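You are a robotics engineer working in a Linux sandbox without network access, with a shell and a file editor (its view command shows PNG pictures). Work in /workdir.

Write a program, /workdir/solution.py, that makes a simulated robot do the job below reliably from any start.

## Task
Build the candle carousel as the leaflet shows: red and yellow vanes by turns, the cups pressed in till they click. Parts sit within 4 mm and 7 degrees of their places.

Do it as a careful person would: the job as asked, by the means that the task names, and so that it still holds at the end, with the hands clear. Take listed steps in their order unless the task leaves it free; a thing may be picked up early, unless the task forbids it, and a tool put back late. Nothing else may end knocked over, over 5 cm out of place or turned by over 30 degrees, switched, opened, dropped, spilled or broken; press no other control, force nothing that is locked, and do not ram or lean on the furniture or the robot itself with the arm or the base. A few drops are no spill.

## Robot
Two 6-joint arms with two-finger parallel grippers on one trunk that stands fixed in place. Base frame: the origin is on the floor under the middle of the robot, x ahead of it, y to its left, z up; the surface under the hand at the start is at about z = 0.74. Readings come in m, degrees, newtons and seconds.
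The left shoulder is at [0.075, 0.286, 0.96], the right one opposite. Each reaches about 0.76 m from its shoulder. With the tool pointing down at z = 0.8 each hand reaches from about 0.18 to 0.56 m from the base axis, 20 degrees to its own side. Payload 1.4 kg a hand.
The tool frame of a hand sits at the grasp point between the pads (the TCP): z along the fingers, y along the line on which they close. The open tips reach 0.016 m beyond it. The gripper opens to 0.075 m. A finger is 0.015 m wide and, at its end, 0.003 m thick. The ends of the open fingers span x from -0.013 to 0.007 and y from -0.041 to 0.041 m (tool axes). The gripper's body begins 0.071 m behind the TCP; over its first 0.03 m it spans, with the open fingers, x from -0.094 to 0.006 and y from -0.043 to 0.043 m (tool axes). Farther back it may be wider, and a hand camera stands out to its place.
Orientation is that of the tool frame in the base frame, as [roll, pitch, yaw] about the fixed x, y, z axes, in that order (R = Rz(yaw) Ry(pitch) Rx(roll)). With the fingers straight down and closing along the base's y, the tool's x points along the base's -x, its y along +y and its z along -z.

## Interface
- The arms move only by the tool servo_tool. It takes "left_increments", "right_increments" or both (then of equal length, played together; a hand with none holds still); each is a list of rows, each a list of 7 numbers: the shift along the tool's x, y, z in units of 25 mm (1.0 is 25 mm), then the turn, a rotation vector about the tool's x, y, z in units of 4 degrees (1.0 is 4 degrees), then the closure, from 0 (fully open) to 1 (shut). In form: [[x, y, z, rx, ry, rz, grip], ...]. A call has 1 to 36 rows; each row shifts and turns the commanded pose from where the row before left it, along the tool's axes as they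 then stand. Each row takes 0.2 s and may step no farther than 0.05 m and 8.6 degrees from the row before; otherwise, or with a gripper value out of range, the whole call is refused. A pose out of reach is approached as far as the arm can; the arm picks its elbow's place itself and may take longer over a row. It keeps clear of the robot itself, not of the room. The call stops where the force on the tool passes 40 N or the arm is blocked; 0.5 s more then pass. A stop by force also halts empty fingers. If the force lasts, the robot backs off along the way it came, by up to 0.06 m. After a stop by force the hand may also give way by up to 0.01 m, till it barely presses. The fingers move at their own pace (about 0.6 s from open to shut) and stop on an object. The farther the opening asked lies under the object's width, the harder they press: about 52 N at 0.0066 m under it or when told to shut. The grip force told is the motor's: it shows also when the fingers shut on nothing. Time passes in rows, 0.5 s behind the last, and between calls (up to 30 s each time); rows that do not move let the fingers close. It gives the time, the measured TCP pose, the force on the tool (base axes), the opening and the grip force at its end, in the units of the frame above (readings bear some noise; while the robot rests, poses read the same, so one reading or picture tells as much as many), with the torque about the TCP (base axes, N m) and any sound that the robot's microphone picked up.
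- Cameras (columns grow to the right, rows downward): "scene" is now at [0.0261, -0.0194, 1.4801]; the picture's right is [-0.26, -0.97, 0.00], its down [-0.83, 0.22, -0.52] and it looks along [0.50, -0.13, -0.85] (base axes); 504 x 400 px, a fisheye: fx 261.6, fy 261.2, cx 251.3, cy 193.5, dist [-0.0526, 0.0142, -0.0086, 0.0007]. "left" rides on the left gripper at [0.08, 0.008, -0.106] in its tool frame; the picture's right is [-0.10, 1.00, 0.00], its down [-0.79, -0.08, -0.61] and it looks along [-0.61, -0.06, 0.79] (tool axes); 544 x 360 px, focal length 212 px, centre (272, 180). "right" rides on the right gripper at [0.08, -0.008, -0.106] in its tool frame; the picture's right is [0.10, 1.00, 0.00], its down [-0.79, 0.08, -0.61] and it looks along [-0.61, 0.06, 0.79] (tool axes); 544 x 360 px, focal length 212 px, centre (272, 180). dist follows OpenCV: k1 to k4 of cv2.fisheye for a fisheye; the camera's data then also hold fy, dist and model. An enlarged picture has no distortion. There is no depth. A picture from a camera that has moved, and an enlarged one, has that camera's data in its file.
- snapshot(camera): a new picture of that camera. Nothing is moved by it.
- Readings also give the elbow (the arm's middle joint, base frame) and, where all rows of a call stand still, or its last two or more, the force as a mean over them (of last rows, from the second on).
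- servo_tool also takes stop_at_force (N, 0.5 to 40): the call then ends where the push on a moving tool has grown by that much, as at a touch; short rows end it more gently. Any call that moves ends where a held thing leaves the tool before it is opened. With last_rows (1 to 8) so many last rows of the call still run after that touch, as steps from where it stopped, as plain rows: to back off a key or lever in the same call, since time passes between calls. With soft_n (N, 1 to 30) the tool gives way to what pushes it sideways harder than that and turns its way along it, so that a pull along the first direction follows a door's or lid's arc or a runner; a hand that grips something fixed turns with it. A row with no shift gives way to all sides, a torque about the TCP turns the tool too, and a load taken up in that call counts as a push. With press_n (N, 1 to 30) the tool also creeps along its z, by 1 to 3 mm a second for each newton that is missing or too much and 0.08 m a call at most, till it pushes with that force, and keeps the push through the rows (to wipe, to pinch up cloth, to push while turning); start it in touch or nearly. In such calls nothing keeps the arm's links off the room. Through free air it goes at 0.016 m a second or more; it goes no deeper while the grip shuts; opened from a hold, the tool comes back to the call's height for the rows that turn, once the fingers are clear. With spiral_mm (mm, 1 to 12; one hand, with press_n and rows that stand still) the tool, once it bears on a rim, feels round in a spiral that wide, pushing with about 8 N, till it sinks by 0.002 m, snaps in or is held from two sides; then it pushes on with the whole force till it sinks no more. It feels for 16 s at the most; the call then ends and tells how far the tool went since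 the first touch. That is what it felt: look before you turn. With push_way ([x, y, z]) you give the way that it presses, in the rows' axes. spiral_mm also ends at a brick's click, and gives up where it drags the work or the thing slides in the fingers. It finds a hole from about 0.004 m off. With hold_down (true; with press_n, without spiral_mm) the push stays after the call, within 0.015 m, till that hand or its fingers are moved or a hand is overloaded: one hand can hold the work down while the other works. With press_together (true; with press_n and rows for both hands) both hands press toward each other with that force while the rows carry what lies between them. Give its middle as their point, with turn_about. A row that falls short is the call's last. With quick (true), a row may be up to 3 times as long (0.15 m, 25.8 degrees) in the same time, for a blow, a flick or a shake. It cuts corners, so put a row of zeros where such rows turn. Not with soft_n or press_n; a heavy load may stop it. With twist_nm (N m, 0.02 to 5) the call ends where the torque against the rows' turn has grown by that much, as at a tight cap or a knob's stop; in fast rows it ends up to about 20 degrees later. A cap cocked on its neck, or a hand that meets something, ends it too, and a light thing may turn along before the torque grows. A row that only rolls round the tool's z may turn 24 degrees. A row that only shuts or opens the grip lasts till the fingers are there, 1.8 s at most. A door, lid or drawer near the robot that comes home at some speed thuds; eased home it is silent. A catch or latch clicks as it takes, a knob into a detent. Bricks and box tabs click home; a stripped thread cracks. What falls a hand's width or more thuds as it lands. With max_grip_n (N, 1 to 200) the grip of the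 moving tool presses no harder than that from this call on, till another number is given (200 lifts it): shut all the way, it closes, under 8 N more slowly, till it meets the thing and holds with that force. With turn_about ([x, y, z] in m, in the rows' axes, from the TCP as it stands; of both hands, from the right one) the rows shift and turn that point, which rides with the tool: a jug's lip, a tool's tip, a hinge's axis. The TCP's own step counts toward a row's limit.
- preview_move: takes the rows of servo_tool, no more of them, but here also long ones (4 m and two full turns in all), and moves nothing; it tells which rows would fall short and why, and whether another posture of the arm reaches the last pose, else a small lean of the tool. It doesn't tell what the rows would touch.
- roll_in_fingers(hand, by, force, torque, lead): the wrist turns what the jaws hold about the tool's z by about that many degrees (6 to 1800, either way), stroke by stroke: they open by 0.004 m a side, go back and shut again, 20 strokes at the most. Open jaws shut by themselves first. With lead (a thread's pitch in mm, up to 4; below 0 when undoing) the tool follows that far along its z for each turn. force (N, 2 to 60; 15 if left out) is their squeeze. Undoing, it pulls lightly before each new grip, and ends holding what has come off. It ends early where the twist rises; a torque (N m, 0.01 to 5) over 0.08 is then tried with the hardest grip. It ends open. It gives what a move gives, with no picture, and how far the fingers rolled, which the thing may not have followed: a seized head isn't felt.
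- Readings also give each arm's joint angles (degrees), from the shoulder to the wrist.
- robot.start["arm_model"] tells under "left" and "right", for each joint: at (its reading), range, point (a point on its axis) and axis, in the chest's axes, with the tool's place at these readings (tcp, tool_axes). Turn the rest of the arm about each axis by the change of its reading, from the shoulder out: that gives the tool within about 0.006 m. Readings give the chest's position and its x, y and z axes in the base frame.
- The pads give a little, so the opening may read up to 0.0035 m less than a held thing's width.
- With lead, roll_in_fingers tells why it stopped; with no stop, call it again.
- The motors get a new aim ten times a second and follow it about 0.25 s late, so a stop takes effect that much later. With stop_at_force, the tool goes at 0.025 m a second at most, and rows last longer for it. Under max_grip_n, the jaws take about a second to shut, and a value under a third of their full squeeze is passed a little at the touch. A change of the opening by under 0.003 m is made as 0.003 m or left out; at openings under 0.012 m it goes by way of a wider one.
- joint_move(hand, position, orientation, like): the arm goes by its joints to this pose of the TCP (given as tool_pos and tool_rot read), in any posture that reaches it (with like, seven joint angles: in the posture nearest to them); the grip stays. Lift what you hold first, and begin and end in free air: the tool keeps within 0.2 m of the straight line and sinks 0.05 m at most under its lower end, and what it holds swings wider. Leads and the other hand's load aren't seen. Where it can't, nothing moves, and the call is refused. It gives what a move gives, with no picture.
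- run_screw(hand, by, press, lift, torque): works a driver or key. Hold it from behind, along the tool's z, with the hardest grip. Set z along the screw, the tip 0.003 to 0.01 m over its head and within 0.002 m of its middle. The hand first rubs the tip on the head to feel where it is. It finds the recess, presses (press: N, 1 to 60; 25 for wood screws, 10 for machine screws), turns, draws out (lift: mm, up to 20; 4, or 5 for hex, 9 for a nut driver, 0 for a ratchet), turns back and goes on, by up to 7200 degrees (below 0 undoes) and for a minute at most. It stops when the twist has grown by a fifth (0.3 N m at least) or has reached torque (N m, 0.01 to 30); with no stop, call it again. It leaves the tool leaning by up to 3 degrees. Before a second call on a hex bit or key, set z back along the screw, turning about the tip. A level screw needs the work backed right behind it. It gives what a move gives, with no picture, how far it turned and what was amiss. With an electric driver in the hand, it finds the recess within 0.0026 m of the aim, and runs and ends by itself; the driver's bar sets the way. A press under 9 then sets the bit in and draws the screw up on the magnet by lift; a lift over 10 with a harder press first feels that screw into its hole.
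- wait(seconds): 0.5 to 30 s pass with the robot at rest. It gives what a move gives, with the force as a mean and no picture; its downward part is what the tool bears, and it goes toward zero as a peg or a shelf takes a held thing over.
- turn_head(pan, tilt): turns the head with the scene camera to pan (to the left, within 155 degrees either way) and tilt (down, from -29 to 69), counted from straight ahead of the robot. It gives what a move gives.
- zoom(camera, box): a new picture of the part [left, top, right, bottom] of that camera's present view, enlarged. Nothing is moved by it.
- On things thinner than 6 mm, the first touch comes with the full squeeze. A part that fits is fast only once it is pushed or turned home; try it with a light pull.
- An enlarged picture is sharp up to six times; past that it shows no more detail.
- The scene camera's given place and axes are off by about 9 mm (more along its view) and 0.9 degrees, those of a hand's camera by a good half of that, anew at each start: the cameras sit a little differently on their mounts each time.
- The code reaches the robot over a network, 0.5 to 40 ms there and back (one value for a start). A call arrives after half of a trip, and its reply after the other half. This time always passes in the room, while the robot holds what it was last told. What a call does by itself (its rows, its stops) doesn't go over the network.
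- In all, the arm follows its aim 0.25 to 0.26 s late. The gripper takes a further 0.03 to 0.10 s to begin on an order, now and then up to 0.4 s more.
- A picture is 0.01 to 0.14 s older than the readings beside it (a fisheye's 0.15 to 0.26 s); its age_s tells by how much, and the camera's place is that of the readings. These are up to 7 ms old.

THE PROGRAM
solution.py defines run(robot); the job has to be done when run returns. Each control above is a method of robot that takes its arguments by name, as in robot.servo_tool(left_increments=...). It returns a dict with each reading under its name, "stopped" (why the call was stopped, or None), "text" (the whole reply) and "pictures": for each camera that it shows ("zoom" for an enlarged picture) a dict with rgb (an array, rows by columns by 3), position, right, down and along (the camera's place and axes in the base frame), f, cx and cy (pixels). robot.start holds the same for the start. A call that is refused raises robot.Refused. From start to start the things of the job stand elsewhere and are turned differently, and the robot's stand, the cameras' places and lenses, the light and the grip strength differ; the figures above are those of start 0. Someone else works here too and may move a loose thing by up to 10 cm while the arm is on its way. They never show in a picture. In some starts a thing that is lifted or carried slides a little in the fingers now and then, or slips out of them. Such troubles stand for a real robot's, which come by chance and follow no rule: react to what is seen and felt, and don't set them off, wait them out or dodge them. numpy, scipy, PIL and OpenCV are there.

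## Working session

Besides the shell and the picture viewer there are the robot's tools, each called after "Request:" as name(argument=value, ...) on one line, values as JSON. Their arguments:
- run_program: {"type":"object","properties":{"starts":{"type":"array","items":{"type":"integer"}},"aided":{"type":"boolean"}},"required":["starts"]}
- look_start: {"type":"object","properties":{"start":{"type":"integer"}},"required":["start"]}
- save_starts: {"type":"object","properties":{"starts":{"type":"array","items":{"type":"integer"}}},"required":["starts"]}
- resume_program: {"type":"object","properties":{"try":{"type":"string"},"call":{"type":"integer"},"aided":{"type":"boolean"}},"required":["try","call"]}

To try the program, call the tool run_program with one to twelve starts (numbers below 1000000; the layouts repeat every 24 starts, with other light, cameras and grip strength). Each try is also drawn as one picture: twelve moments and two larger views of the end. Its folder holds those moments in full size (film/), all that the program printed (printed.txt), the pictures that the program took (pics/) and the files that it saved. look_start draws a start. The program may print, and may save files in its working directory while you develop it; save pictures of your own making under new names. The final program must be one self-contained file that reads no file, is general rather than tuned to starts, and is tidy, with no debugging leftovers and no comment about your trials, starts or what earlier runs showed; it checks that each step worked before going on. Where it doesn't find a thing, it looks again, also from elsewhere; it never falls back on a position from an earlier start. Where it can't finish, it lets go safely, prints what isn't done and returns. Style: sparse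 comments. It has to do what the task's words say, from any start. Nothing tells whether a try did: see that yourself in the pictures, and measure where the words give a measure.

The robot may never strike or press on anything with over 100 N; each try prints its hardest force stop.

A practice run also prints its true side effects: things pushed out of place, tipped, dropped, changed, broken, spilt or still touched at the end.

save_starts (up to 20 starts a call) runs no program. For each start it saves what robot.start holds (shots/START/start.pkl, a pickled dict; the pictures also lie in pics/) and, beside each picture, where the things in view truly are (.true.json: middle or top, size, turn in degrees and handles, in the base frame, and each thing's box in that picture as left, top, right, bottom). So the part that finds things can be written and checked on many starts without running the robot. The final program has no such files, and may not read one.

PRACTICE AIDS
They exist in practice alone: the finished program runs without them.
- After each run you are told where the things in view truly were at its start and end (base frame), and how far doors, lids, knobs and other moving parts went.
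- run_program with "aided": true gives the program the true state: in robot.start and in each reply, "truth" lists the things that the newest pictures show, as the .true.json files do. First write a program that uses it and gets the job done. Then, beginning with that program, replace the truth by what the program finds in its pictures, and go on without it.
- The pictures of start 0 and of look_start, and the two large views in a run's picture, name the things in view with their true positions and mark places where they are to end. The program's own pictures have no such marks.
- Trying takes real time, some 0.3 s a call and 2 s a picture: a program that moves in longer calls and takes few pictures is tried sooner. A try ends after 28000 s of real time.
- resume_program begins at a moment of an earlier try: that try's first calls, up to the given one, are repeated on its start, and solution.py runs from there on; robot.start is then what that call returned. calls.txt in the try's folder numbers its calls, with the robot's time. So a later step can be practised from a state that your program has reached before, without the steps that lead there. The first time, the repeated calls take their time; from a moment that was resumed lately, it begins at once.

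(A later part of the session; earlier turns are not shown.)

```bash
cd /workdir; ls; ls dev src; wc -l src/*.py; cat dev/build.py; cat dev/lg.sh
```

```text
dev
pics
runs
shots
solution.py
src
start0
dev:
a_.py
basic.py
build.py
calib.py
campose.pkl
close.py
ed.py
fake.py
fit_base.py
fit_boards.py
fit_close.py
fit_finger.py
fit_finger2.py
fit_k.py
fit_kin.py
fit_lathes.py
fit_vane.py
fit_vane0.py
fit_vane2.py
hdr.py
kin.py
lg.sh
mont.py
picrobot.py
plot.py
rec.py
replay.py
show.py
skip.txt
stats.py
t_bad.py
t_fake.py
t_far.py
t_find.py
t_fs.py
t_hub.py
t_lag.py
t_lag2.py
t_lag3.py
t_list.py
t_map.py
t_plan.py
t_rest.py
t_route.py
t_take.py
t_takes.py
t_why.py
tools.py
vane_par.pkl
view_balls.py
view_hand.py
world.py
x_cal.py
x_close.py
x_main.py
x_one.py
x_prev.py
x_step.py
x_survey.py

src:
a_geom.py
b_parts.py
c_fit.py
d_arm.py
e_world.py
f_motion.py
g_cell.py
h_find.py
i_look.py
j_grips.py
k_moves.py
l_job.py
   303 src/a_geom.py
   128 src/b_parts.py
   217 src/c_fit.py
   130 src/d_arm.py
   112 src/e_world.py
   273 src/f_motion.py
   116 src/g_cell.py
   367 src/h_find.py
   234 src/i_look.py
   341 src/j_grips.py
   254 src/k_moves.py
   134 src/l_job.py
  2609 total
import sys,glob
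s=''.join(open(f).read() for f in sorted(glob.glob('/workdir/src/*.py')))
for f in sys.argv[1:]: s+='\n\n'+open(f).read()
open('/workdir/solution.py','w').write(s); compile(s,'solution.py','exec'); print(s.count('\n'),'lines')
#!/bin/bash
# lg.sh run from to [pattern]
grep -v "stops so far: [0-9]*$" /workdir/runs/$1*/log.txt | awk -v a=$2 -v b=$3 '$1>=a && $1<=b' | grep "${4:-.}" | sed -E "s/ cam \[.*//; s/^([0-9]+) [0-9]+\/[0-9]+/\1/; s/'//g" | cut -c1-${W:-150}
```

```bash
cd /workdir; cat src/k_moves.py src/l_job.py
```

```text
# ---------------------------------------------------------------- taking, handing over, fitting

class Socket:
    def __init__(self, parent, seat, depth):
        self.parent, self.seat, self.depth = parent, seat, depth * MM

    def pose(self):
        return self.parent.pose @ self.seat

    def rim(self):
        """Points on the part and the parent around where they meet."""
        return apply(self.pose(), np.vstack([box_around([0, 0, self.depth + z], [0.005, 0.005, 0.001]) for z in (0.003, 0.01)]))

    def misfit(self, thing):
        """How far the thing is beside and above its seat in mm, and how far it is turned from it in degrees."""
        T = inv(self.pose()) @ thing.pose
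        turned = np.degrees(np.linalg.norm(log_rot(T[:3, :3]))) if thing.kind.family == "vane" else angle(T[:3, 2], UP)
        return np.hypot(*T[:2, 3]) / MM, T[2, 3] / MM, turned


SOCKETS = {"turntable": ("base", [shift(z=26 * MM)], 72), "pumpkin": ("turntable", around(41, 0.8, 3), 11.2),
           "cup": ("base", around(96.1, 9.3, 3), 10.7), "candle": ("cup", [shift(z=18.6 * MM)], 16),
           "hub": ("turntable", [shift(z=175.2 * MM)], 16), "vane": ("hub", around(20.6, 2.4, 6), 14.2)}


@contextlib.contextmanager
def attempt(*stances):
    """Remembers stances at which there was trouble, so that others are tried next."""
    try:
        yield
    except Trouble:
        for stance in stances:
            stance.arm.failures.append(stance.tool)
        raise


def go(cell, arm, T):
    """Takes the hand to the pose, with the other one out of the way."""
    cell.park(cell.other(arm))
    arm.travel(arm.model.joints_for(T))


def come_to(arm, tool):
    """From BACK before the pose, puts the open fingers round the part."""
    arm.reach(tool @ shift(z=-0.042), (2, 1.5, 4), tool[:3, :3], 3)
    arm.glide(tool, 0.016)
    arm.reach(tool, (1.2, 1.2, 1.5), tool[:3, :3], 4)
    note("at grasp", gap(tool, arm.pose()) * MD)  #D


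def close_on(stance, thing):
    arm = stance.arm
    arm.set_opening(0, max_grip_n=45 if thing.name == "cup" else 25)
    note("closed", thing.name, arm.opening / MM, stance.width / MM, arm.squeeze)  #D
    if arm.opening < stance.width - 0.007:
        raise Trouble(f"the fingers missed the {thing.name}")
    arm.load, arm.hold, arm.width = thing, stance.hold, stance.width
    thing.state, thing.parent, thing.socket, thing.holder = "held", None, None, None


def let_go(arm, opening):
    arm.load = None
    arm.set_opening(opening)
    arm.glide(arm.pose() @ shift(z=-BACK), 0.02)


def take(cell, stance):
    arm, thing = stance.arm, stance.target
    arm.asked, planned = stance.opening, thing.pose
    go(cell, arm, stance.tool @ shift(z=-BACK))
    look_closer(cell, arm, thing)
    if thing.kind.family != "vane":
        thing.pose = frame(thing.pose[:3, 3], swing(planned[:3, 2], thing.pose[:3, 2]) @ planned[:3, :3])
    moved = gap(thing.pose @ frame(thing.shape.centre), planned @ frame(thing.shape.centre))
    if np.linalg.norm(moved[:3]) > 0.012 or np.linalg.norm(moved[3:]) > np.radians(8):
        return
    tool = thing.pose @ inv(planned) @ stance.tool
    come_to(arm, tool)
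    lying = inv(tool) @ thing.pose
    close_on(stance, thing)
    arm.glide(shift(z=0.03) @ arm.pose(), 0.012)
    look_at_load(cell, arm, lying)


def hand_over(cell, giving, taking):
    giver, taker, thing = giving.arm, taking.arm, giving.arm.load
    go(cell, giver, giving.tool)
    taker.asked = taking.opening
    taker.travel(taker.model.joints_for(thing.pose @ inv(taking.hold) @ shift(z=-BACK)))
    if observe(cell, [taker, giver], {thing: spread(2.5, 3)}, whole_of(thing))[0] < 0.35:
        raise Trouble(f"the {thing.name} isn't where it should be in the fingers")
    come_to(taker, thing.pose @ inv(taking.hold))
    close_on(taking, thing)
    let_go(giver, giving.opening)
    cell.park(giver)
    look_at_load(cell, taker)


def lay_down(cell, stance):
    arm, thing = stance.arm, stance.arm.load

    def over_table(height):
        lowest = apply(stance.tool @ arm.hold, thing.shape.skin(0.004))[:, 2].min()
        return shift(z=max(TABLE_Z - lowest, 0) + height) @ stance.tool

    go(cell, arm, over_table(0.03))
    look_at_load(cell, arm)
    arm.glide(over_table(0.004), 0.015)
    arm.step(over_table(-0.001), force=np.zeros(3))
    thing.state, thing.look = "loose", None
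    let_go(arm, stance.opening)
    cell.forget(thing)
    review(cell)


def crank(cell, degrees):
    """Pushes the carousel round with shut fingertips, as far toward that as one stroke goes."""
    for stroke in (np.clip(degrees, -most, most) for most in (80, 60, 40, 30)):
        stance = best_crank(cell, stroke)
        if stance:
            break
    else:
        raise Trouble("the carousel can't be turned")
    arm, lever, sense = stance.arm, stance.target, np.sign(stroke)
    note("CRANK", degrees, stroke, arm.hand, stance.cost, lever.name, stance.tool[:3, 3], angle(stance.tool[:3, 2], -UP))  #D
    balls, radii = hand_balls(0.0, arm.hand)
    with cell.turned(stroke):
        gaps = [(lever.shape.distance(apply(inv(lever.pose) @ arc(cell, stance.tool, stroke + sense * a), balls)) - radii).min()
                for a in range(40)]
    play = sense * np.argmax(np.array(gaps) < 0)
    with attempt(stance):
        arm.asked = 0.0
        go(cell, arm, stance.tool @ shift(z=-BACK))
        come_to(arm, stance.tool)
        stops = [arm.pose()] + [arc(cell, stance.tool, a) for a in np.linspace(0, stroke + play, int(abs(stroke + play) / 6) + 2)[1:]]
        why = arm.follow([arm.leg(b, TIP, a) for a, b in zip(stops, stops[1:])])
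        turntable = cell.named("turntable", "set")[0]
        turntable.pose = turntable.pose @ turn("z", stroke)
        cell.settle([turntable])
        if why or arm.push() > 8:
            raise Trouble("the carousel doesn't turn")
        arm.step(arc(cell, stance.tool, stroke))
        arm.glide(arm.pose() @ shift(z=-BACK))
    review(cell)


def above(arm, socket, height):
    """The tool pose at which the load is so high above its seat."""
    seat, part = socket.pose() @ shift(z=height), arm.load.pose
    if arm.load.kind.family != "vane":
        seat = frame(seat[:3, 3], swing(part[:3, 2], seat[:3, 2]) @ part[:3, :3])
    return seat @ inv(arm.hold)


def sight_socket(cell, arm, lookout, socket, looseness=1.0):
    thing, parent = arm.load, socket.parent
    focus = np.vstack([whole_of(thing), apply(socket.pose(), box_around([0, 0, socket.depth], [0.05, 0.05, 0.02]))])
    scores = observe(cell, [arm, lookout], {parent: standing(parent), thing: in_fingers(arm, looseness)}, focus)
    note("misfit", *socket.misfit(thing))  #D
    if min(scores) < 0.3:
        raise Trouble(f"the {(thing if scores[0] > scores[1] else parent).name} doesn't show where it should")


def line_up(arm, socket, gap_mm, tolerance):
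    """Brings the load's foot so far over the socket's rim."""
    seated = arm.model.joints_for(above(arm, socket, 0))
    if arm.model.room(seated) < 1 or arm.clearance(seated, arm.width, mate=False)[0] < -MM:
        raise Trouble(f"the {arm.load.name} can't be fitted as it is held")
    done = arm.reach(above(arm, socket, socket.depth + gap_mm * MM), (tolerance, tolerance, 1.5), point=arm.hold[:3, 3])
    note("over", done, *socket.misfit(arm.load))  #D


def enter(arm, socket):
    """Lowers the load's foot past the rim; if it stays on the rim, rubs it round lightly. Tells whether it went in."""
    foot, rim = arm.hold[:3, 3], socket.depth / MM
    for sunk in (2, 5):
        arm.step(above(arm, socket, (rim - sunk) * MM), foot, np.zeros(3))
        note("enter", *socket.misfit(arm.load), "F", arm.force)  #D
        if socket.misfit(arm.load)[1] > rim - sunk + 2.2:
            break
    for radius in (0.8, 1.6):
        if socket.misfit(arm.load)[1] > rim - 3.5:
            middle = above(arm, socket, (socket.misfit(arm.load)[1] - 0.5) * MM)
            stops = [arm.pose()] + [shift(*xy) @ middle for xy in circle(0, 0, radius * MM, 5)[[0, 2, 4, 1, 3]]] + [middle]
            arm.follow([arm.leg(b, foot, a) for a, b in zip(stops, stops[1:])], -2.5 * UP)
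            note("rubbed", *socket.misfit(arm.load), "F", arm.force)  #D
    return socket.misfit(arm.load)[1] < rim - 3.5


def drive_home(arm, socket):
    """Lowers the load to its seat and pushes, a cup till it clicks; tells whether it is home."""
    thing = arm.load
    for left in np.arange(0, socket.misfit(thing)[1] - 1, 20)[::-1]:
        arm.step(above(arm, socket, left * MM), arm.hold[:3, 3], np.zeros(3), 14)
    note("down", *socket.misfit(thing), "F", arm.force)  #D
    rest, clicked = arm.q + arm.sag, False
    for force in (9, 15, 20, 25, 30, 35) if thing.name == "cup" else (3, 6, 10):
        arm.play([rest + arm.give(-force * UP)], 0.012)
        note("bear", force, *socket.misfit(thing), "F", arm.force)  #D
        clicked = "snap" in arm.cell.reply["text"] or "click" in arm.cell.reply["text"]
        if clicked or arm.aim_lost or thing.name != "cup" and socket.misfit(thing)[1] < 1:
            break
    if thing.name == "cup":
        arm.play([rest], 0.02)
    arm.ease()
    note("rest", *socket.misfit(thing), "F", arm.force)  #D
    return clicked or thing.name != "cup"


def sits(thing, socket, slack=0.0):
    beside, high, turned = socket.misfit(thing)
    return beside < 3 and abs(high) < 3 + slack and turned < 6 + slack


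def fit(cell, stance):
    arm, socket, thing = stance.arm, stance.target, stance.arm.load
    go(cell, arm, shift(z=socket.depth + HOVER) @ stance.tool)
    line_up(arm, socket, 14, 2)
    lookout = post_lookout(cell, arm, socket.rim(), [thing, socket.parent])
    sight_socket(cell, arm, lookout, socket)
    for _ in range(5):
        line_up(arm, socket, 6, 1.2)
        sight_socket(cell, arm, lookout, socket, 0.5)
        line_up(arm, socket, 2, 0.6)
        if enter(arm, socket) and drive_home(arm, socket):
            if thing.name == "cup":
                break
            sight_socket(cell, arm, lookout, socket)
            if sits(thing, socket, 1.5):
                break
        arm.ease()
        arm.glide(shift(z=socket.depth + 0.007 - socket.misfit(thing)[1] * MM) @ arm.pose(), 0.012)
    else:
        raise Trouble(f"the {thing.name} doesn't go into its place")
    seat_in(thing, socket)
    let_go(arm, stance.opening)
    scores = observe(cell, [arm, lookout], {socket.parent: standing(socket.parent), thing: spread(2, 3)}, whole_of(thing))
    note("final", *socket.misfit(thing), true_of(thing.name, thing.middle()))  #D
    if scores[1] < 0.3:
        cell.forget(thing)
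        raise Trouble(f"the {thing.name} didn't stay in its place")
    if not sits(thing, socket) and thing.name != "cup":
        thing.state, thing.parent, thing.socket, thing.look = "loose", None, None, None
        raise Trouble(f"the {thing.name} doesn't sit right")
    seat_in(thing, socket)


def seat_in(thing, socket):
    yaw = 0 if thing.kind.family == "vane" else heading((inv(socket.pose()) @ thing.pose)[:, 0])
    thing.state, thing.parent, thing.socket, thing.holder = "set", socket.parent, socket, None
    thing.pose = socket.pose() @ turn("z", yaw)
    thing.seat = socket.seat @ turn("z", yaw)


# ---------------------------------------------------------------- the job

PATIENCE = 24


def free_sockets(cell, kind):
    """The empty places for that kind; red and yellow vanes go by turns."""
    parent_name, seats, depth = SOCKETS[kind.family]
    taken = [t for t in cell.named(kind.family, "set")]
    sockets = []
    for parent in cell.named(parent_name):
        for i, seat in enumerate(seats):
            here = [t for t in taken if t.parent is parent]
            slots = [int(np.argmin([np.abs(t.socket.seat - s).max() for s in seats])) for t in here]
            by_turns = kind.family != "vane" or all((i - k) % 2 == (t.kind is not kind) for k, t in zip(slots, here))
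            if parent.state in ("set", "scenery") and i not in slots and by_turns:
                sockets.append(Socket(parent, seat, depth))
    return sockets


def advance(cell, kind):
    """Does the next thing toward fitting a part of that kind."""
    if not cell.named(kind.name, "held") + cell.named(kind.name, "loose"):
        look_around(cell, kind)
    things = cell.named(kind.name, "held") or cell.named(kind.name, "loose")
    if not things:
        raise Trouble(f"no {kind.name} is to be seen")
    route = best_route(cell, things, free_sockets(cell, kind))
    if not route.start:
        raise Trouble(f"there is no way to bring the {kind.name} to its place")
    start, end = route.start, route.end or route.stop  #D
    note("ROUTE", kind.name, route.cost, things[0].state, start.arm.hand, start.cost, inv(start.hold)[:3, 3] / MM, "meet" if route.meeting else "stop" if route.stop else "", end.arm.hand, end.cost, end.crank, "lean", angle(start.tool[:3, 2], -UP), angle(end.tool[:3, 2], -UP))  #D
    if route.end and route.end.crank:
        crank(cell, route.end.crank)
    elif things[0].state == "loose":
        with attempt(route.start):
            take(cell, route.start)
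    elif route.meeting:
        with attempt(*route.meeting):
            hand_over(cell, *route.meeting)
    elif route.stop:
        with attempt(route.stop):
            lay_down(cell, route.stop)
    else:
        with attempt(route.end):
            fit(cell, route.end)
        review(cell)


def recover(cell):
    """Backs the hands off, finds out what they still hold, and looks at the table afresh."""
    for arm in sorted(cell.arms, key=lambda arm: arm.load is not None):
        with contextlib.suppress(Trouble):
            if arm.load and arm.opening < arm.width - 0.007:
                cell.forget(arm.load)
                arm.load = None
            if not arm.load and arm.asked < arm.opening - 0.001:
                arm.set_opening(arm.opening + SPARES[1])
            arm.retreat()
        if arm.load:
            try:
                look_at_load(cell, arm)
            except Trouble:
                cell.forget(arm.load)
                arm.load = None
                arm.set_opening(arm.opening + SPARES[1])
    review(cell)


def undone(cell):
    return [kind for kind in KINDS.values() if len(cell.named(kind.name, "set")) < kind.count
            and kind.family not in SKIP  #D
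            ]


def build(cell):
    """Fits the parts in the leaflet's order; gives up when there has been no headway for long."""
    most, patience, troubled = 0, PATIENCE, False
    while undone(cell) and patience > 0:
        try:
            if troubled:
                recover(cell)
            checkpoint(cell)  #D
            held = cell.named("", "held")
            if held or undone(cell):
                advance(cell, held[0].kind if held else undone(cell)[0])
            troubled = False
        except Trouble as trouble:
            print(trouble)
            note("TROUBLE", trouble)  #D
            troubled = True
        patience -= 1
        if len(cell.named("", "set")) > most:
            most, patience = len(cell.named("", "set")), PATIENCE


def finish(cell):
    """Lays down whatever is still held, and takes the hands clear."""
    for arm in cell.arms:
        with contextlib.suppress(Trouble):
            arm.retreat()
            if arm.load:
                route = best_route(cell, [arm.load], [])
                if route.stop:
                    lay_down(cell, route.stop)
    for arm in cell.arms:
        with contextlib.suppress(Trouble):
            cell.park(arm)


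def get_ready(cell):
    for chances_left in (2, 1, 0):
        try:
            review(cell)
            for arm in cell.arms:
                calibrate(cell, arm)
            return
        except Trouble:
            if not chances_left:
                raise


def run(robot):
    cell = Cell(robot)
    try:
        get_ready(cell)
        build(cell)
    except Trouble as trouble:
        print(trouble)
    finish(cell)
    missing = [f"{kind.count - len(cell.named(kind.name, 'set'))} x {kind.name}" for kind in undone(cell)]
    print("Not fitted: " + ", ".join(missing) if missing else "The carousel is built.")
```

```bash
cd /workdir; cat src/f_motion.py src/g_cell.py
```

```text
# ---------------------------------------------------------------- moving an arm

class Trouble(Exception):
    """A step didn't work; the message says which."""


def between(A, B, t):
    return nudge(A, gap(B, A) * t)


def leaning(yaw, lean, roll=0.0):
    """The tool pointing down, leant toward `yaw` with its camera beneath, then rolled about the fingers."""
    return turn("z", yaw) @ turn("y", -lean) @ frame(R=np.diag([-1.0, 1, -1])) @ turn("z", roll)


class Arm:
    SWEEP = np.radians([0.55, 0.55, 0.45, 0.28, 0.2, 0.13])
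    SWIVEL_PLAY = 0.14
    FRICTION = np.array([0.34, 0.75, 0.5, 0.45, 0.4, 0.25])
    STIFFNESS = np.radians([80, 80, 80, 10, 10, 10])

    def __init__(self, cell, hand):
        self.cell, self.hand, self.side = cell, hand, 1 if hand == "left" else -1
        start = cell.reply
        self.model = ArmModel(start["arm_model"][hand], frame(start["chest position"], np.array(start["chest axes"]).T))
        self.model.limits[0] = sorted(self.side * np.array([-80, 100]))
        self.model.limits[2, 0] = -68
        self.aim = self.reading = tool_reading(start, hand)
        self.q = self.model.angles(self.reading)
        self.rest = np.array([62.0 * self.side, -12, 0, -20, 0, 0])
        self.opening = self.asked = FULL_OPENING
        self.view = lens_of(start["pictures"][hand])
        self.mount = self.told_mount = inv(self.reading) @ camera_pose(self.view)
        self.gains = np.ones(3)
        self.load = self.hold = self.width = None
        self.sag, self.aim_lost, self.failures = np.zeros(6), False, []

    def read(self, reply):
        self.reading = tool_reading(reply, self.hand)
        self.opening, self.squeeze = reply[self.hand + "_opening"], reply[self.hand + "_grip_force"]
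        self.force = np.array(reply[self.hand + "_contact_force"])
        q = self.model.angles(self.reading)
        if np.isfinite(q).all():
            q[0] = np.clip(self.q[0], q[0] - self.SWIVEL_PLAY, q[0] + self.SWIVEL_PLAY)
            self.q = q
        if self.load:
            self.load.pose = self.pose() @ self.hold

    def pose(self):
        return self.model.true_pose(self.q)

    def camera(self):
        return self.pose() @ self.mount

    def balls(self, q, opening, load=None, flare=0.0):
        """Centres and radii of the balls that fill the arm, and those of a load given as (shape, hold).
        `flare` makes room for the hand to lean by so many radians about the TCP."""
        frames, (hand, radii) = self.model.frames(q), hand_balls(opening, self.hand)
        radii = radii + flare * np.maximum(-hand.reshape(-1, len(radii), 3)[0, :, 2], 0)
        sets = [(frames[i], b[:, :3], b[:, 3]) for i, b in LINK_BALLS.items()] + [(frames[-1], hand, radii)]
        if load:
            skin = apply(load[1], load[0].skin(max(0.006, load[0].radius / 8)))
            sets.append((frames[-1], skin, np.zeros(len(skin))))
        return np.concatenate([carry(T, P) for T, P, _ in sets], -2), np.concatenate([r for _, _, r in sets])

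    def carried(self):
        return (self.load.shape, self.hold) if self.load else None

    def clearance(self, q, opening, load=None, skip=(), mate=True, flare=0.0):
        centres, radii = self.balls(np.atleast_2d(q), opening, load, flare)
        things = [t for t in self.cell.things if t is not self.load and t not in skip]
        least = clearance(centres, radii, things)
        own = len(LINK_BALLS[1]) + 3
        body = (body_distance(centres[:, own:] - self.model.errors[6:9] * MM) - radii[own:]).min(1)
        least = np.minimum(least, np.where(body < 0, body, FAR))
        if mate:
            other = self.cell.other(self)
            least = np.minimum(least, ball_gaps(centres, radii, *other.balls(other.q, other.opening)) - 0.01)
        return least

    def sweep(self, step):
        return np.linalg.norm(step * self.SWEEP, axis=-1)

    def rows(self, poses, pace):
        rows = []
        for T in poses:
            start, step = self.aim, gap(T, self.aim)
            n = int(max(np.linalg.norm(step[:3]) / pace, np.linalg.norm(step[3:]) / 0.145)) + 1
            for i in range(n):
                before, self.aim = self.aim, T if i == n - 1 else between(start, T, (i + 1) / n)
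                step = inv(before) @ self.aim
                rows.append([*(step[:3, 3] / 0.025), *(np.degrees(log_rot(step[:3, :3])) / 4), 1 - self.asked / FULL_OPENING])
        return np.array(rows).tolist()

    def play(self, joints, pace=0.048, **options):
        """Commands these joint angles in turn; tells why the arm stopped short, if it did."""
        poses = self.model.pose(np.clip(joints, *self.model.limits.T)) if len(joints) else [self.aim]
        rows = self.rows(poses, pace)
        for i in range(0, len(rows), 36):
            reply = self.cell.call("servo_tool", **{self.hand + "_increments": rows[i:i + 36]}, **options)
            if reply["stopped"] or "out of reach" in reply["text"]:
                self.aim, self.aim_lost = self.reading, True
                return reply["stopped"] or "out of reach"
        return None

    def follow(self, legs, force=None):
        """Takes the joints along each leg; the command leads them by their sag and, the way they go, by their friction.
        In touch, `force` is what the load's foot is to push with besides."""
        senses = [np.clip((leg[-1] - leg[0]) / 0.2, -1, 1) for leg in legs]
        sag = self.sag if force is None else self.sag + self.give(force)
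        joints = [leg[1:] + sag + 0.8 * self.FRICTION * sense for leg, sense in zip(legs, senses)]
        taken_up = sag + 0.6 * self.FRICTION * senses[0]
        if (np.abs(taken_up - self.lead()) > self.FRICTION).any():
            joints.insert(0, [self.q + taken_up])
        why = self.play(np.vstack(joints))
        lead, moved = self.lead(), self.q - legs[-1][0]
        if not why and force is None and self.push() < 3.5:
            self.sag += 0.25 * (np.abs(moved) > 0.2) * (lead - 0.8 * self.FRICTION * np.sign(moved) - self.sag)
            self.sag = np.clip(self.sag, lead - self.FRICTION, lead + self.FRICTION)
        return why

    def give(self, force):
        """By how many degrees the joints give when the load's foot pushes with that force."""
        return self.model.jacobian(self.q, self.load.pose[:3, 3])[:3].T @ force / self.STIFFNESS

    def lead(self):
        return np.nan_to_num(self.model.angles(self.aim) - self.q)

    def push(self):
        return float(np.linalg.norm(self.force))

    def regain_aim(self):
        """After a stop the command is known only roughly; a move by the joints to where the arm is sets it afresh."""
        reply, hand = self.cell.reply, self.hand
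        try:
            self.cell.call("joint_move", hand=hand, position=reply[hand + "_tool_pos"], orientation=reply[hand + "_tool_rot"],
                           like=reply[hand + "_joint angles"])
        except self.cell.robot.Refused:
            return
        self.aim, self.sag, self.aim_lost = tool_reading(reply, hand), np.zeros(6), False

    def plan(self, goal, margin, skip=()):
        opening, load = max(self.opening, self.asked * (not self.load)), self.carried()

        def room(q):
            return self.clearance(q, opening, load, skip)

        ends = np.array([self.q, goal])
        at_ends = room(ends)

        def clear_between(a, b):
            q = np.linspace(a, b, int(self.sweep(b - a) / 0.012) + 2)
            need = (at_ends - 0.002 + 0.12 * self.sweep(q[:, None] - ends)).min(1)
            return bool((room(q) >= np.minimum(need, margin)).all())

        if clear_between(*ends):
            return ends
        for count in (30, 120):
            t = np.clip(self.cell.random.uniform(-0.4, 1.4, (8 * count, 1)), 0, 1)
            nodes = ends[0] * (1 - t) + ends[1] * t
            nodes += (self.cell.random.normal(size=nodes.shape) * [14, 16, 16, 22, 20, 20] + [0, -14, 0, 0, 0, 0]) \
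                * self.cell.random.uniform(0.2, 1.6, t.shape)
            nodes = nodes[self.model.room(nodes) > 4][:3 * count]
            way = route(*ends, nodes[room(nodes) > margin + 0.005][:count], clear_between, self.sweep)
            if way is not None:
                return way
        return None

    def travel(self, goal, margin=0.022, skip=()):
        """Goes to the joint angles along a way that is clear."""
        if self.aim_lost and self.clearance(self.q, self.opening, self.carried())[0] > 0.008:
            self.regain_aim()
        way = self.plan(goal, margin, skip)
        if way is None:
            way = self.plan(goal, margin / 2, skip)
        if way is None:
            raise Trouble(f"no clear way for the {self.hand} arm")
        legs = []
        for a, b in zip(way, way[1:]):
            T = self.model.pose(np.linspace(a, b, 200))
            shifts = np.linalg.norm(np.diff(T[:, :3, 3], axis=0), axis=1)
            turned = np.linalg.norm(np.diff(T[:, :3, :3], axis=0), axis=(1, 2)) / np.sqrt(2)
            done = np.concatenate([[0], np.cumsum(np.maximum(shifts / 0.042, np.degrees(turned) / 7.6))])
            marks = np.interp(np.linspace(0, done[-1], int(done[-1]) + 2), done, np.linspace(0, 1, 200))
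            legs.append(a + np.append(marks, [1.0] * (len(legs) < len(way) - 2))[:, None] * (b - a))
        why = self.follow(legs)
        if why:
            raise Trouble(f"the {self.hand} arm was stopped on its way ({why})")

    def ease(self):
        """Takes the push off whatever the hand bears on."""
        for _ in range(3):
            if self.push() > 3.5:
                self.play([self.q + self.sag], 0.03)

    def leg(self, T, point, start=None):
        """Joint angles along which a point of the tool goes straight to where it is at the true pose T."""
        now = (self.pose() if start is None else start) @ frame(point)
        left = gap(T @ frame(point), now)
        left[3:] *= np.linalg.norm(left[3:]) > np.radians(0.8)
        n = int(max(np.linalg.norm(left[:3]) / 0.008, np.linalg.norm(left[3:]) / 0.06)) + 3 - (start is not None)
        leg = self.model.joints_for(np.array([nudge(now, left * i / n) for i in range(n + 1)]) @ frame(-point))
        if self.model.room(leg).min() < -1:
            raise Trouble(f"the {self.hand} hand doesn't reach that far")
        return leg + self.q - self.model.joints_for(self.pose())

    def step(self, T, point=np.zeros(3), force=None, limit=8.0):
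        why = self.follow([self.leg(T, point)], force)
        if why or self.push() > limit:
            self.ease()
            raise Trouble(f"the {self.hand} hand was stopped ({why or 'it met something'})")

    def reach(self, T, tolerance, axes=np.eye(3), tries=6, point=np.zeros(3)):
        """Closes in on the true pose T till a point of the tool is within so many mm along the axes."""
        for i in range(tries + 1):
            left = gap(T @ frame(point), self.pose() @ frame(point))
            if (np.abs(left[:3] @ axes) / MM < tolerance).all() and np.linalg.norm(left[3:]) < np.radians(1.2):
                return True
            if i < tries:
                self.step(T, point)
        return False

    def glide(self, T, stride=0.02):
        """Goes straight to the true pose T, setting itself right after each stride."""
        start = self.pose()
        n = int(np.linalg.norm(T[:3, 3] - start[:3, 3]) / stride) + 1
        for i in range(n):
            self.step(between(start, T, (i + 1) / n))

    def retreat(self):
        """Leaves whatever the hand is near, by the clearest of a few short moves."""
        self.ease()
        for _ in range(5):
            now, load = self.pose(), self.carried()
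            if self.clearance(self.q, self.opening, load)[0] > 0.012:
                return
            ways = unit([UP, -now[:3, 2], UP - now[:3, 2], UP - 0.3 * now[:3, 2]])
            q = self.model.joints_for(np.array([[shift(*(way * d)) @ now for way in ways] for d in (0.006, 0.012, 0.024)]))
            able = np.nonzero(self.model.room(q).min(0) > 0)[0]
            if not len(able):
                return
            clear = [self.clearance(q[:, i], self.opening, load).mean() + 0.005 * (i == (load is None)) for i in able]
            self.glide(shift(*(0.024 * ways[able[np.argmax(clear)]])) @ now, 0.013)

    def picture(self, points):
        """An enlarged picture from the hand that holds these points."""
        P, view = apply(inv(self.camera()), points), self.view
        pixels = P[:, :2] / np.maximum(P[:, 2:], 0.02) * view["f"] + [view["cx"], view["cy"]]
        return Picture(self.cell.enlarge(self.hand, view, pixels), self.gains, self.reading @ self.told_mount)

    def screens(self):
        """What this arm hides from a camera."""
        centres, radii = self.balls(self.q, self.opening)
        big = radii > 0.0075
        return [Thing("fingers", fingers(self.opening, True), self.pose()),
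                Thing("arm", Balls(centres[big], radii[big]), np.eye(4))]

    def set_opening(self, opening, **options):
        self.asked = float(np.clip(opening, 0, FULL_OPENING))
        self.play([], **options)


def ball_gaps(centres, radii, others, other_radii):
    near = np.linalg.norm(others - np.clip(others, centres.min((0, 1)), centres.max((0, 1))), axis=1) < other_radii + 0.1
    least = np.full(len(centres), FAR + 0.01)
    if near.any():
        others, other_radii = others[near], other_radii[near]
        i, j = np.nonzero(((centres > others.min(0) - 0.15) & (centres < others.max(0) + 0.15)).all(-1))
        if len(i):
            np.minimum.at(least, i, (cdist(centres[i, j], others) - other_radii).min(1) - radii[j])
    return least


# ---------------------------------------------------------------- the robot and its head

def box_around(centre, half):
    return np.asarray(centre) + np.array(list(itertools.product((-1, 1), repeat=3))) * half


class Head:
    def __init__(self, cell):
        self.cell, self.gains = cell, np.ones(3)
        cell.call("turn_head", pan=0, tilt=56)
        self.view = lens_of(cell.robot.snapshot(camera="scene")["pictures"]["scene"])
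        self.pose = camera_pose(self.view)

    def camera(self):
        return self.pose

    def picture(self, points):
        """An enlarged picture from the head that holds these points."""
        P, view = apply(inv(self.pose), points), self.view
        off = np.hypot(P[:, 0], P[:, 1]) + 1e-9
        theta = np.arctan2(off, P[:, 2])
        bent = theta * (1 + sum(k * theta ** (2 * i + 2) for i, k in enumerate(view["dist"])))
        pixels = P[:, :2] * (bent / off)[:, None] * [view["f"], view["fy"]] + [view["cx"], view["cy"]]
        return Picture(self.cell.enlarge("scene", view, pixels), self.gains, camera_pose(view))


class Cell:
    def __init__(self, robot):
        self.robot, self.reply, self.things = robot, robot.start, []
        self.arms = [Arm(self, hand) for hand in HANDS]
        self.head = self.base = None
        self.random = np.random.default_rng(0)

    def call(self, control, **arguments):
        self.reply = getattr(self.robot, control)(**arguments)
        for arm in self.arms:
            arm.read(self.reply)
        return self.reply

    def enlarge(self, camera, view, pixels):
        size = view["size"]
        lo, hi = np.clip(pixels.min(0), 0, size), np.clip(pixels.max(0), 0, size)
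        shape = np.ones(2) if camera == "scene" else size / size[0]
        half = shape * min(max(((hi - lo) / shape).max(), size[0] / 6), (size / shape).min()) / 2
        middle = np.clip((lo + hi) / 2, half, size - half)
        box = np.clip([middle - half, middle + half], 0, size).ravel().tolist()
        return self.robot.zoom(camera=camera, box=box)["pictures"]["zoom"]

    def other(self, arm):
        return self.arms[arm is self.arms[0]]

    def named(self, name, state=None):
        return [t for t in self.things if t.name.endswith(name) and state in (None, t.state)]

    def children(self, parent):
        return [t for t in self.things if t.parent is parent]

    def forget(self, thing):
        for child in self.children(thing):
            self.forget(child)
        self.things.remove(thing)

    def settle(self, moved):
        """Brings holds, seats and all that rides on these things in line with their new poses."""
        for thing in moved:
            for arm in self.arms:
                if arm.load is thing:
                    arm.hold = inv(arm.pose()) @ thing.pose
            if thing.parent:
                thing.seat = inv(thing.parent.pose) @ thing.pose
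            for child in self.children(thing):
                if child not in moved:
                    child.pose = thing.pose @ child.seat
                    self.settle([child])

    @contextlib.contextmanager
    def supposing(self, thing, pose):
        """Has the thing stand elsewhere for a while, in thought."""
        before, thing.pose = thing.pose, pose
        self.settle([thing] if thing.state == "set" else [])
        try:
            yield
        finally:
            thing.pose = before
            self.settle([thing] if thing.state == "set" else [])

    def turned(self, degrees):
        turntable = self.named("turntable", "set")[0]
        return self.supposing(turntable, turntable.pose @ turn("z", degrees))

    def park(self, arm):
        """Takes the arm aside; a load stays low over the table."""
        goal = arm.rest
        if arm.load:
            q = arm.model.joints_for(np.array([shift(x, y * arm.side, z) @ leaning(10 * arm.side, 30) for z in np.arange(0.85, 1.1, 0.04)
                                               for x, y in ((0.4, 0.4), (0.45, 0.34), (0.37, 0.32), (0.48, 0.42))]))
            q = q[arm.model.room(q) > 6]
            q[:, 5] = arm.q[5]
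            goal = q[np.argmax(np.minimum(arm.clearance(q, arm.opening, arm.carried(), mate=False), 0.03))]
        if arm.sweep(goal - arm.q) > 0.03:
            arm.travel(goal)

    def screens(self, eye, point, radius, but=()):
        """The things and arms that may hide something within `radius` of the point."""
        ray, reach = unit(point - eye), np.linalg.norm(point - eye)
        found = []
        for t in self.things + [s for arm in self.arms for s in arm.screens()]:
            if t.name == "arm":
                found.append(t)
            elif t not in but and t.name != "leaflet":
                to = t.middle() - eye
                if np.linalg.norm(to - ray * np.clip(to @ ray, 0, reach)) < radius + t.shape.radius:
                    found.append(t)
        return found
```

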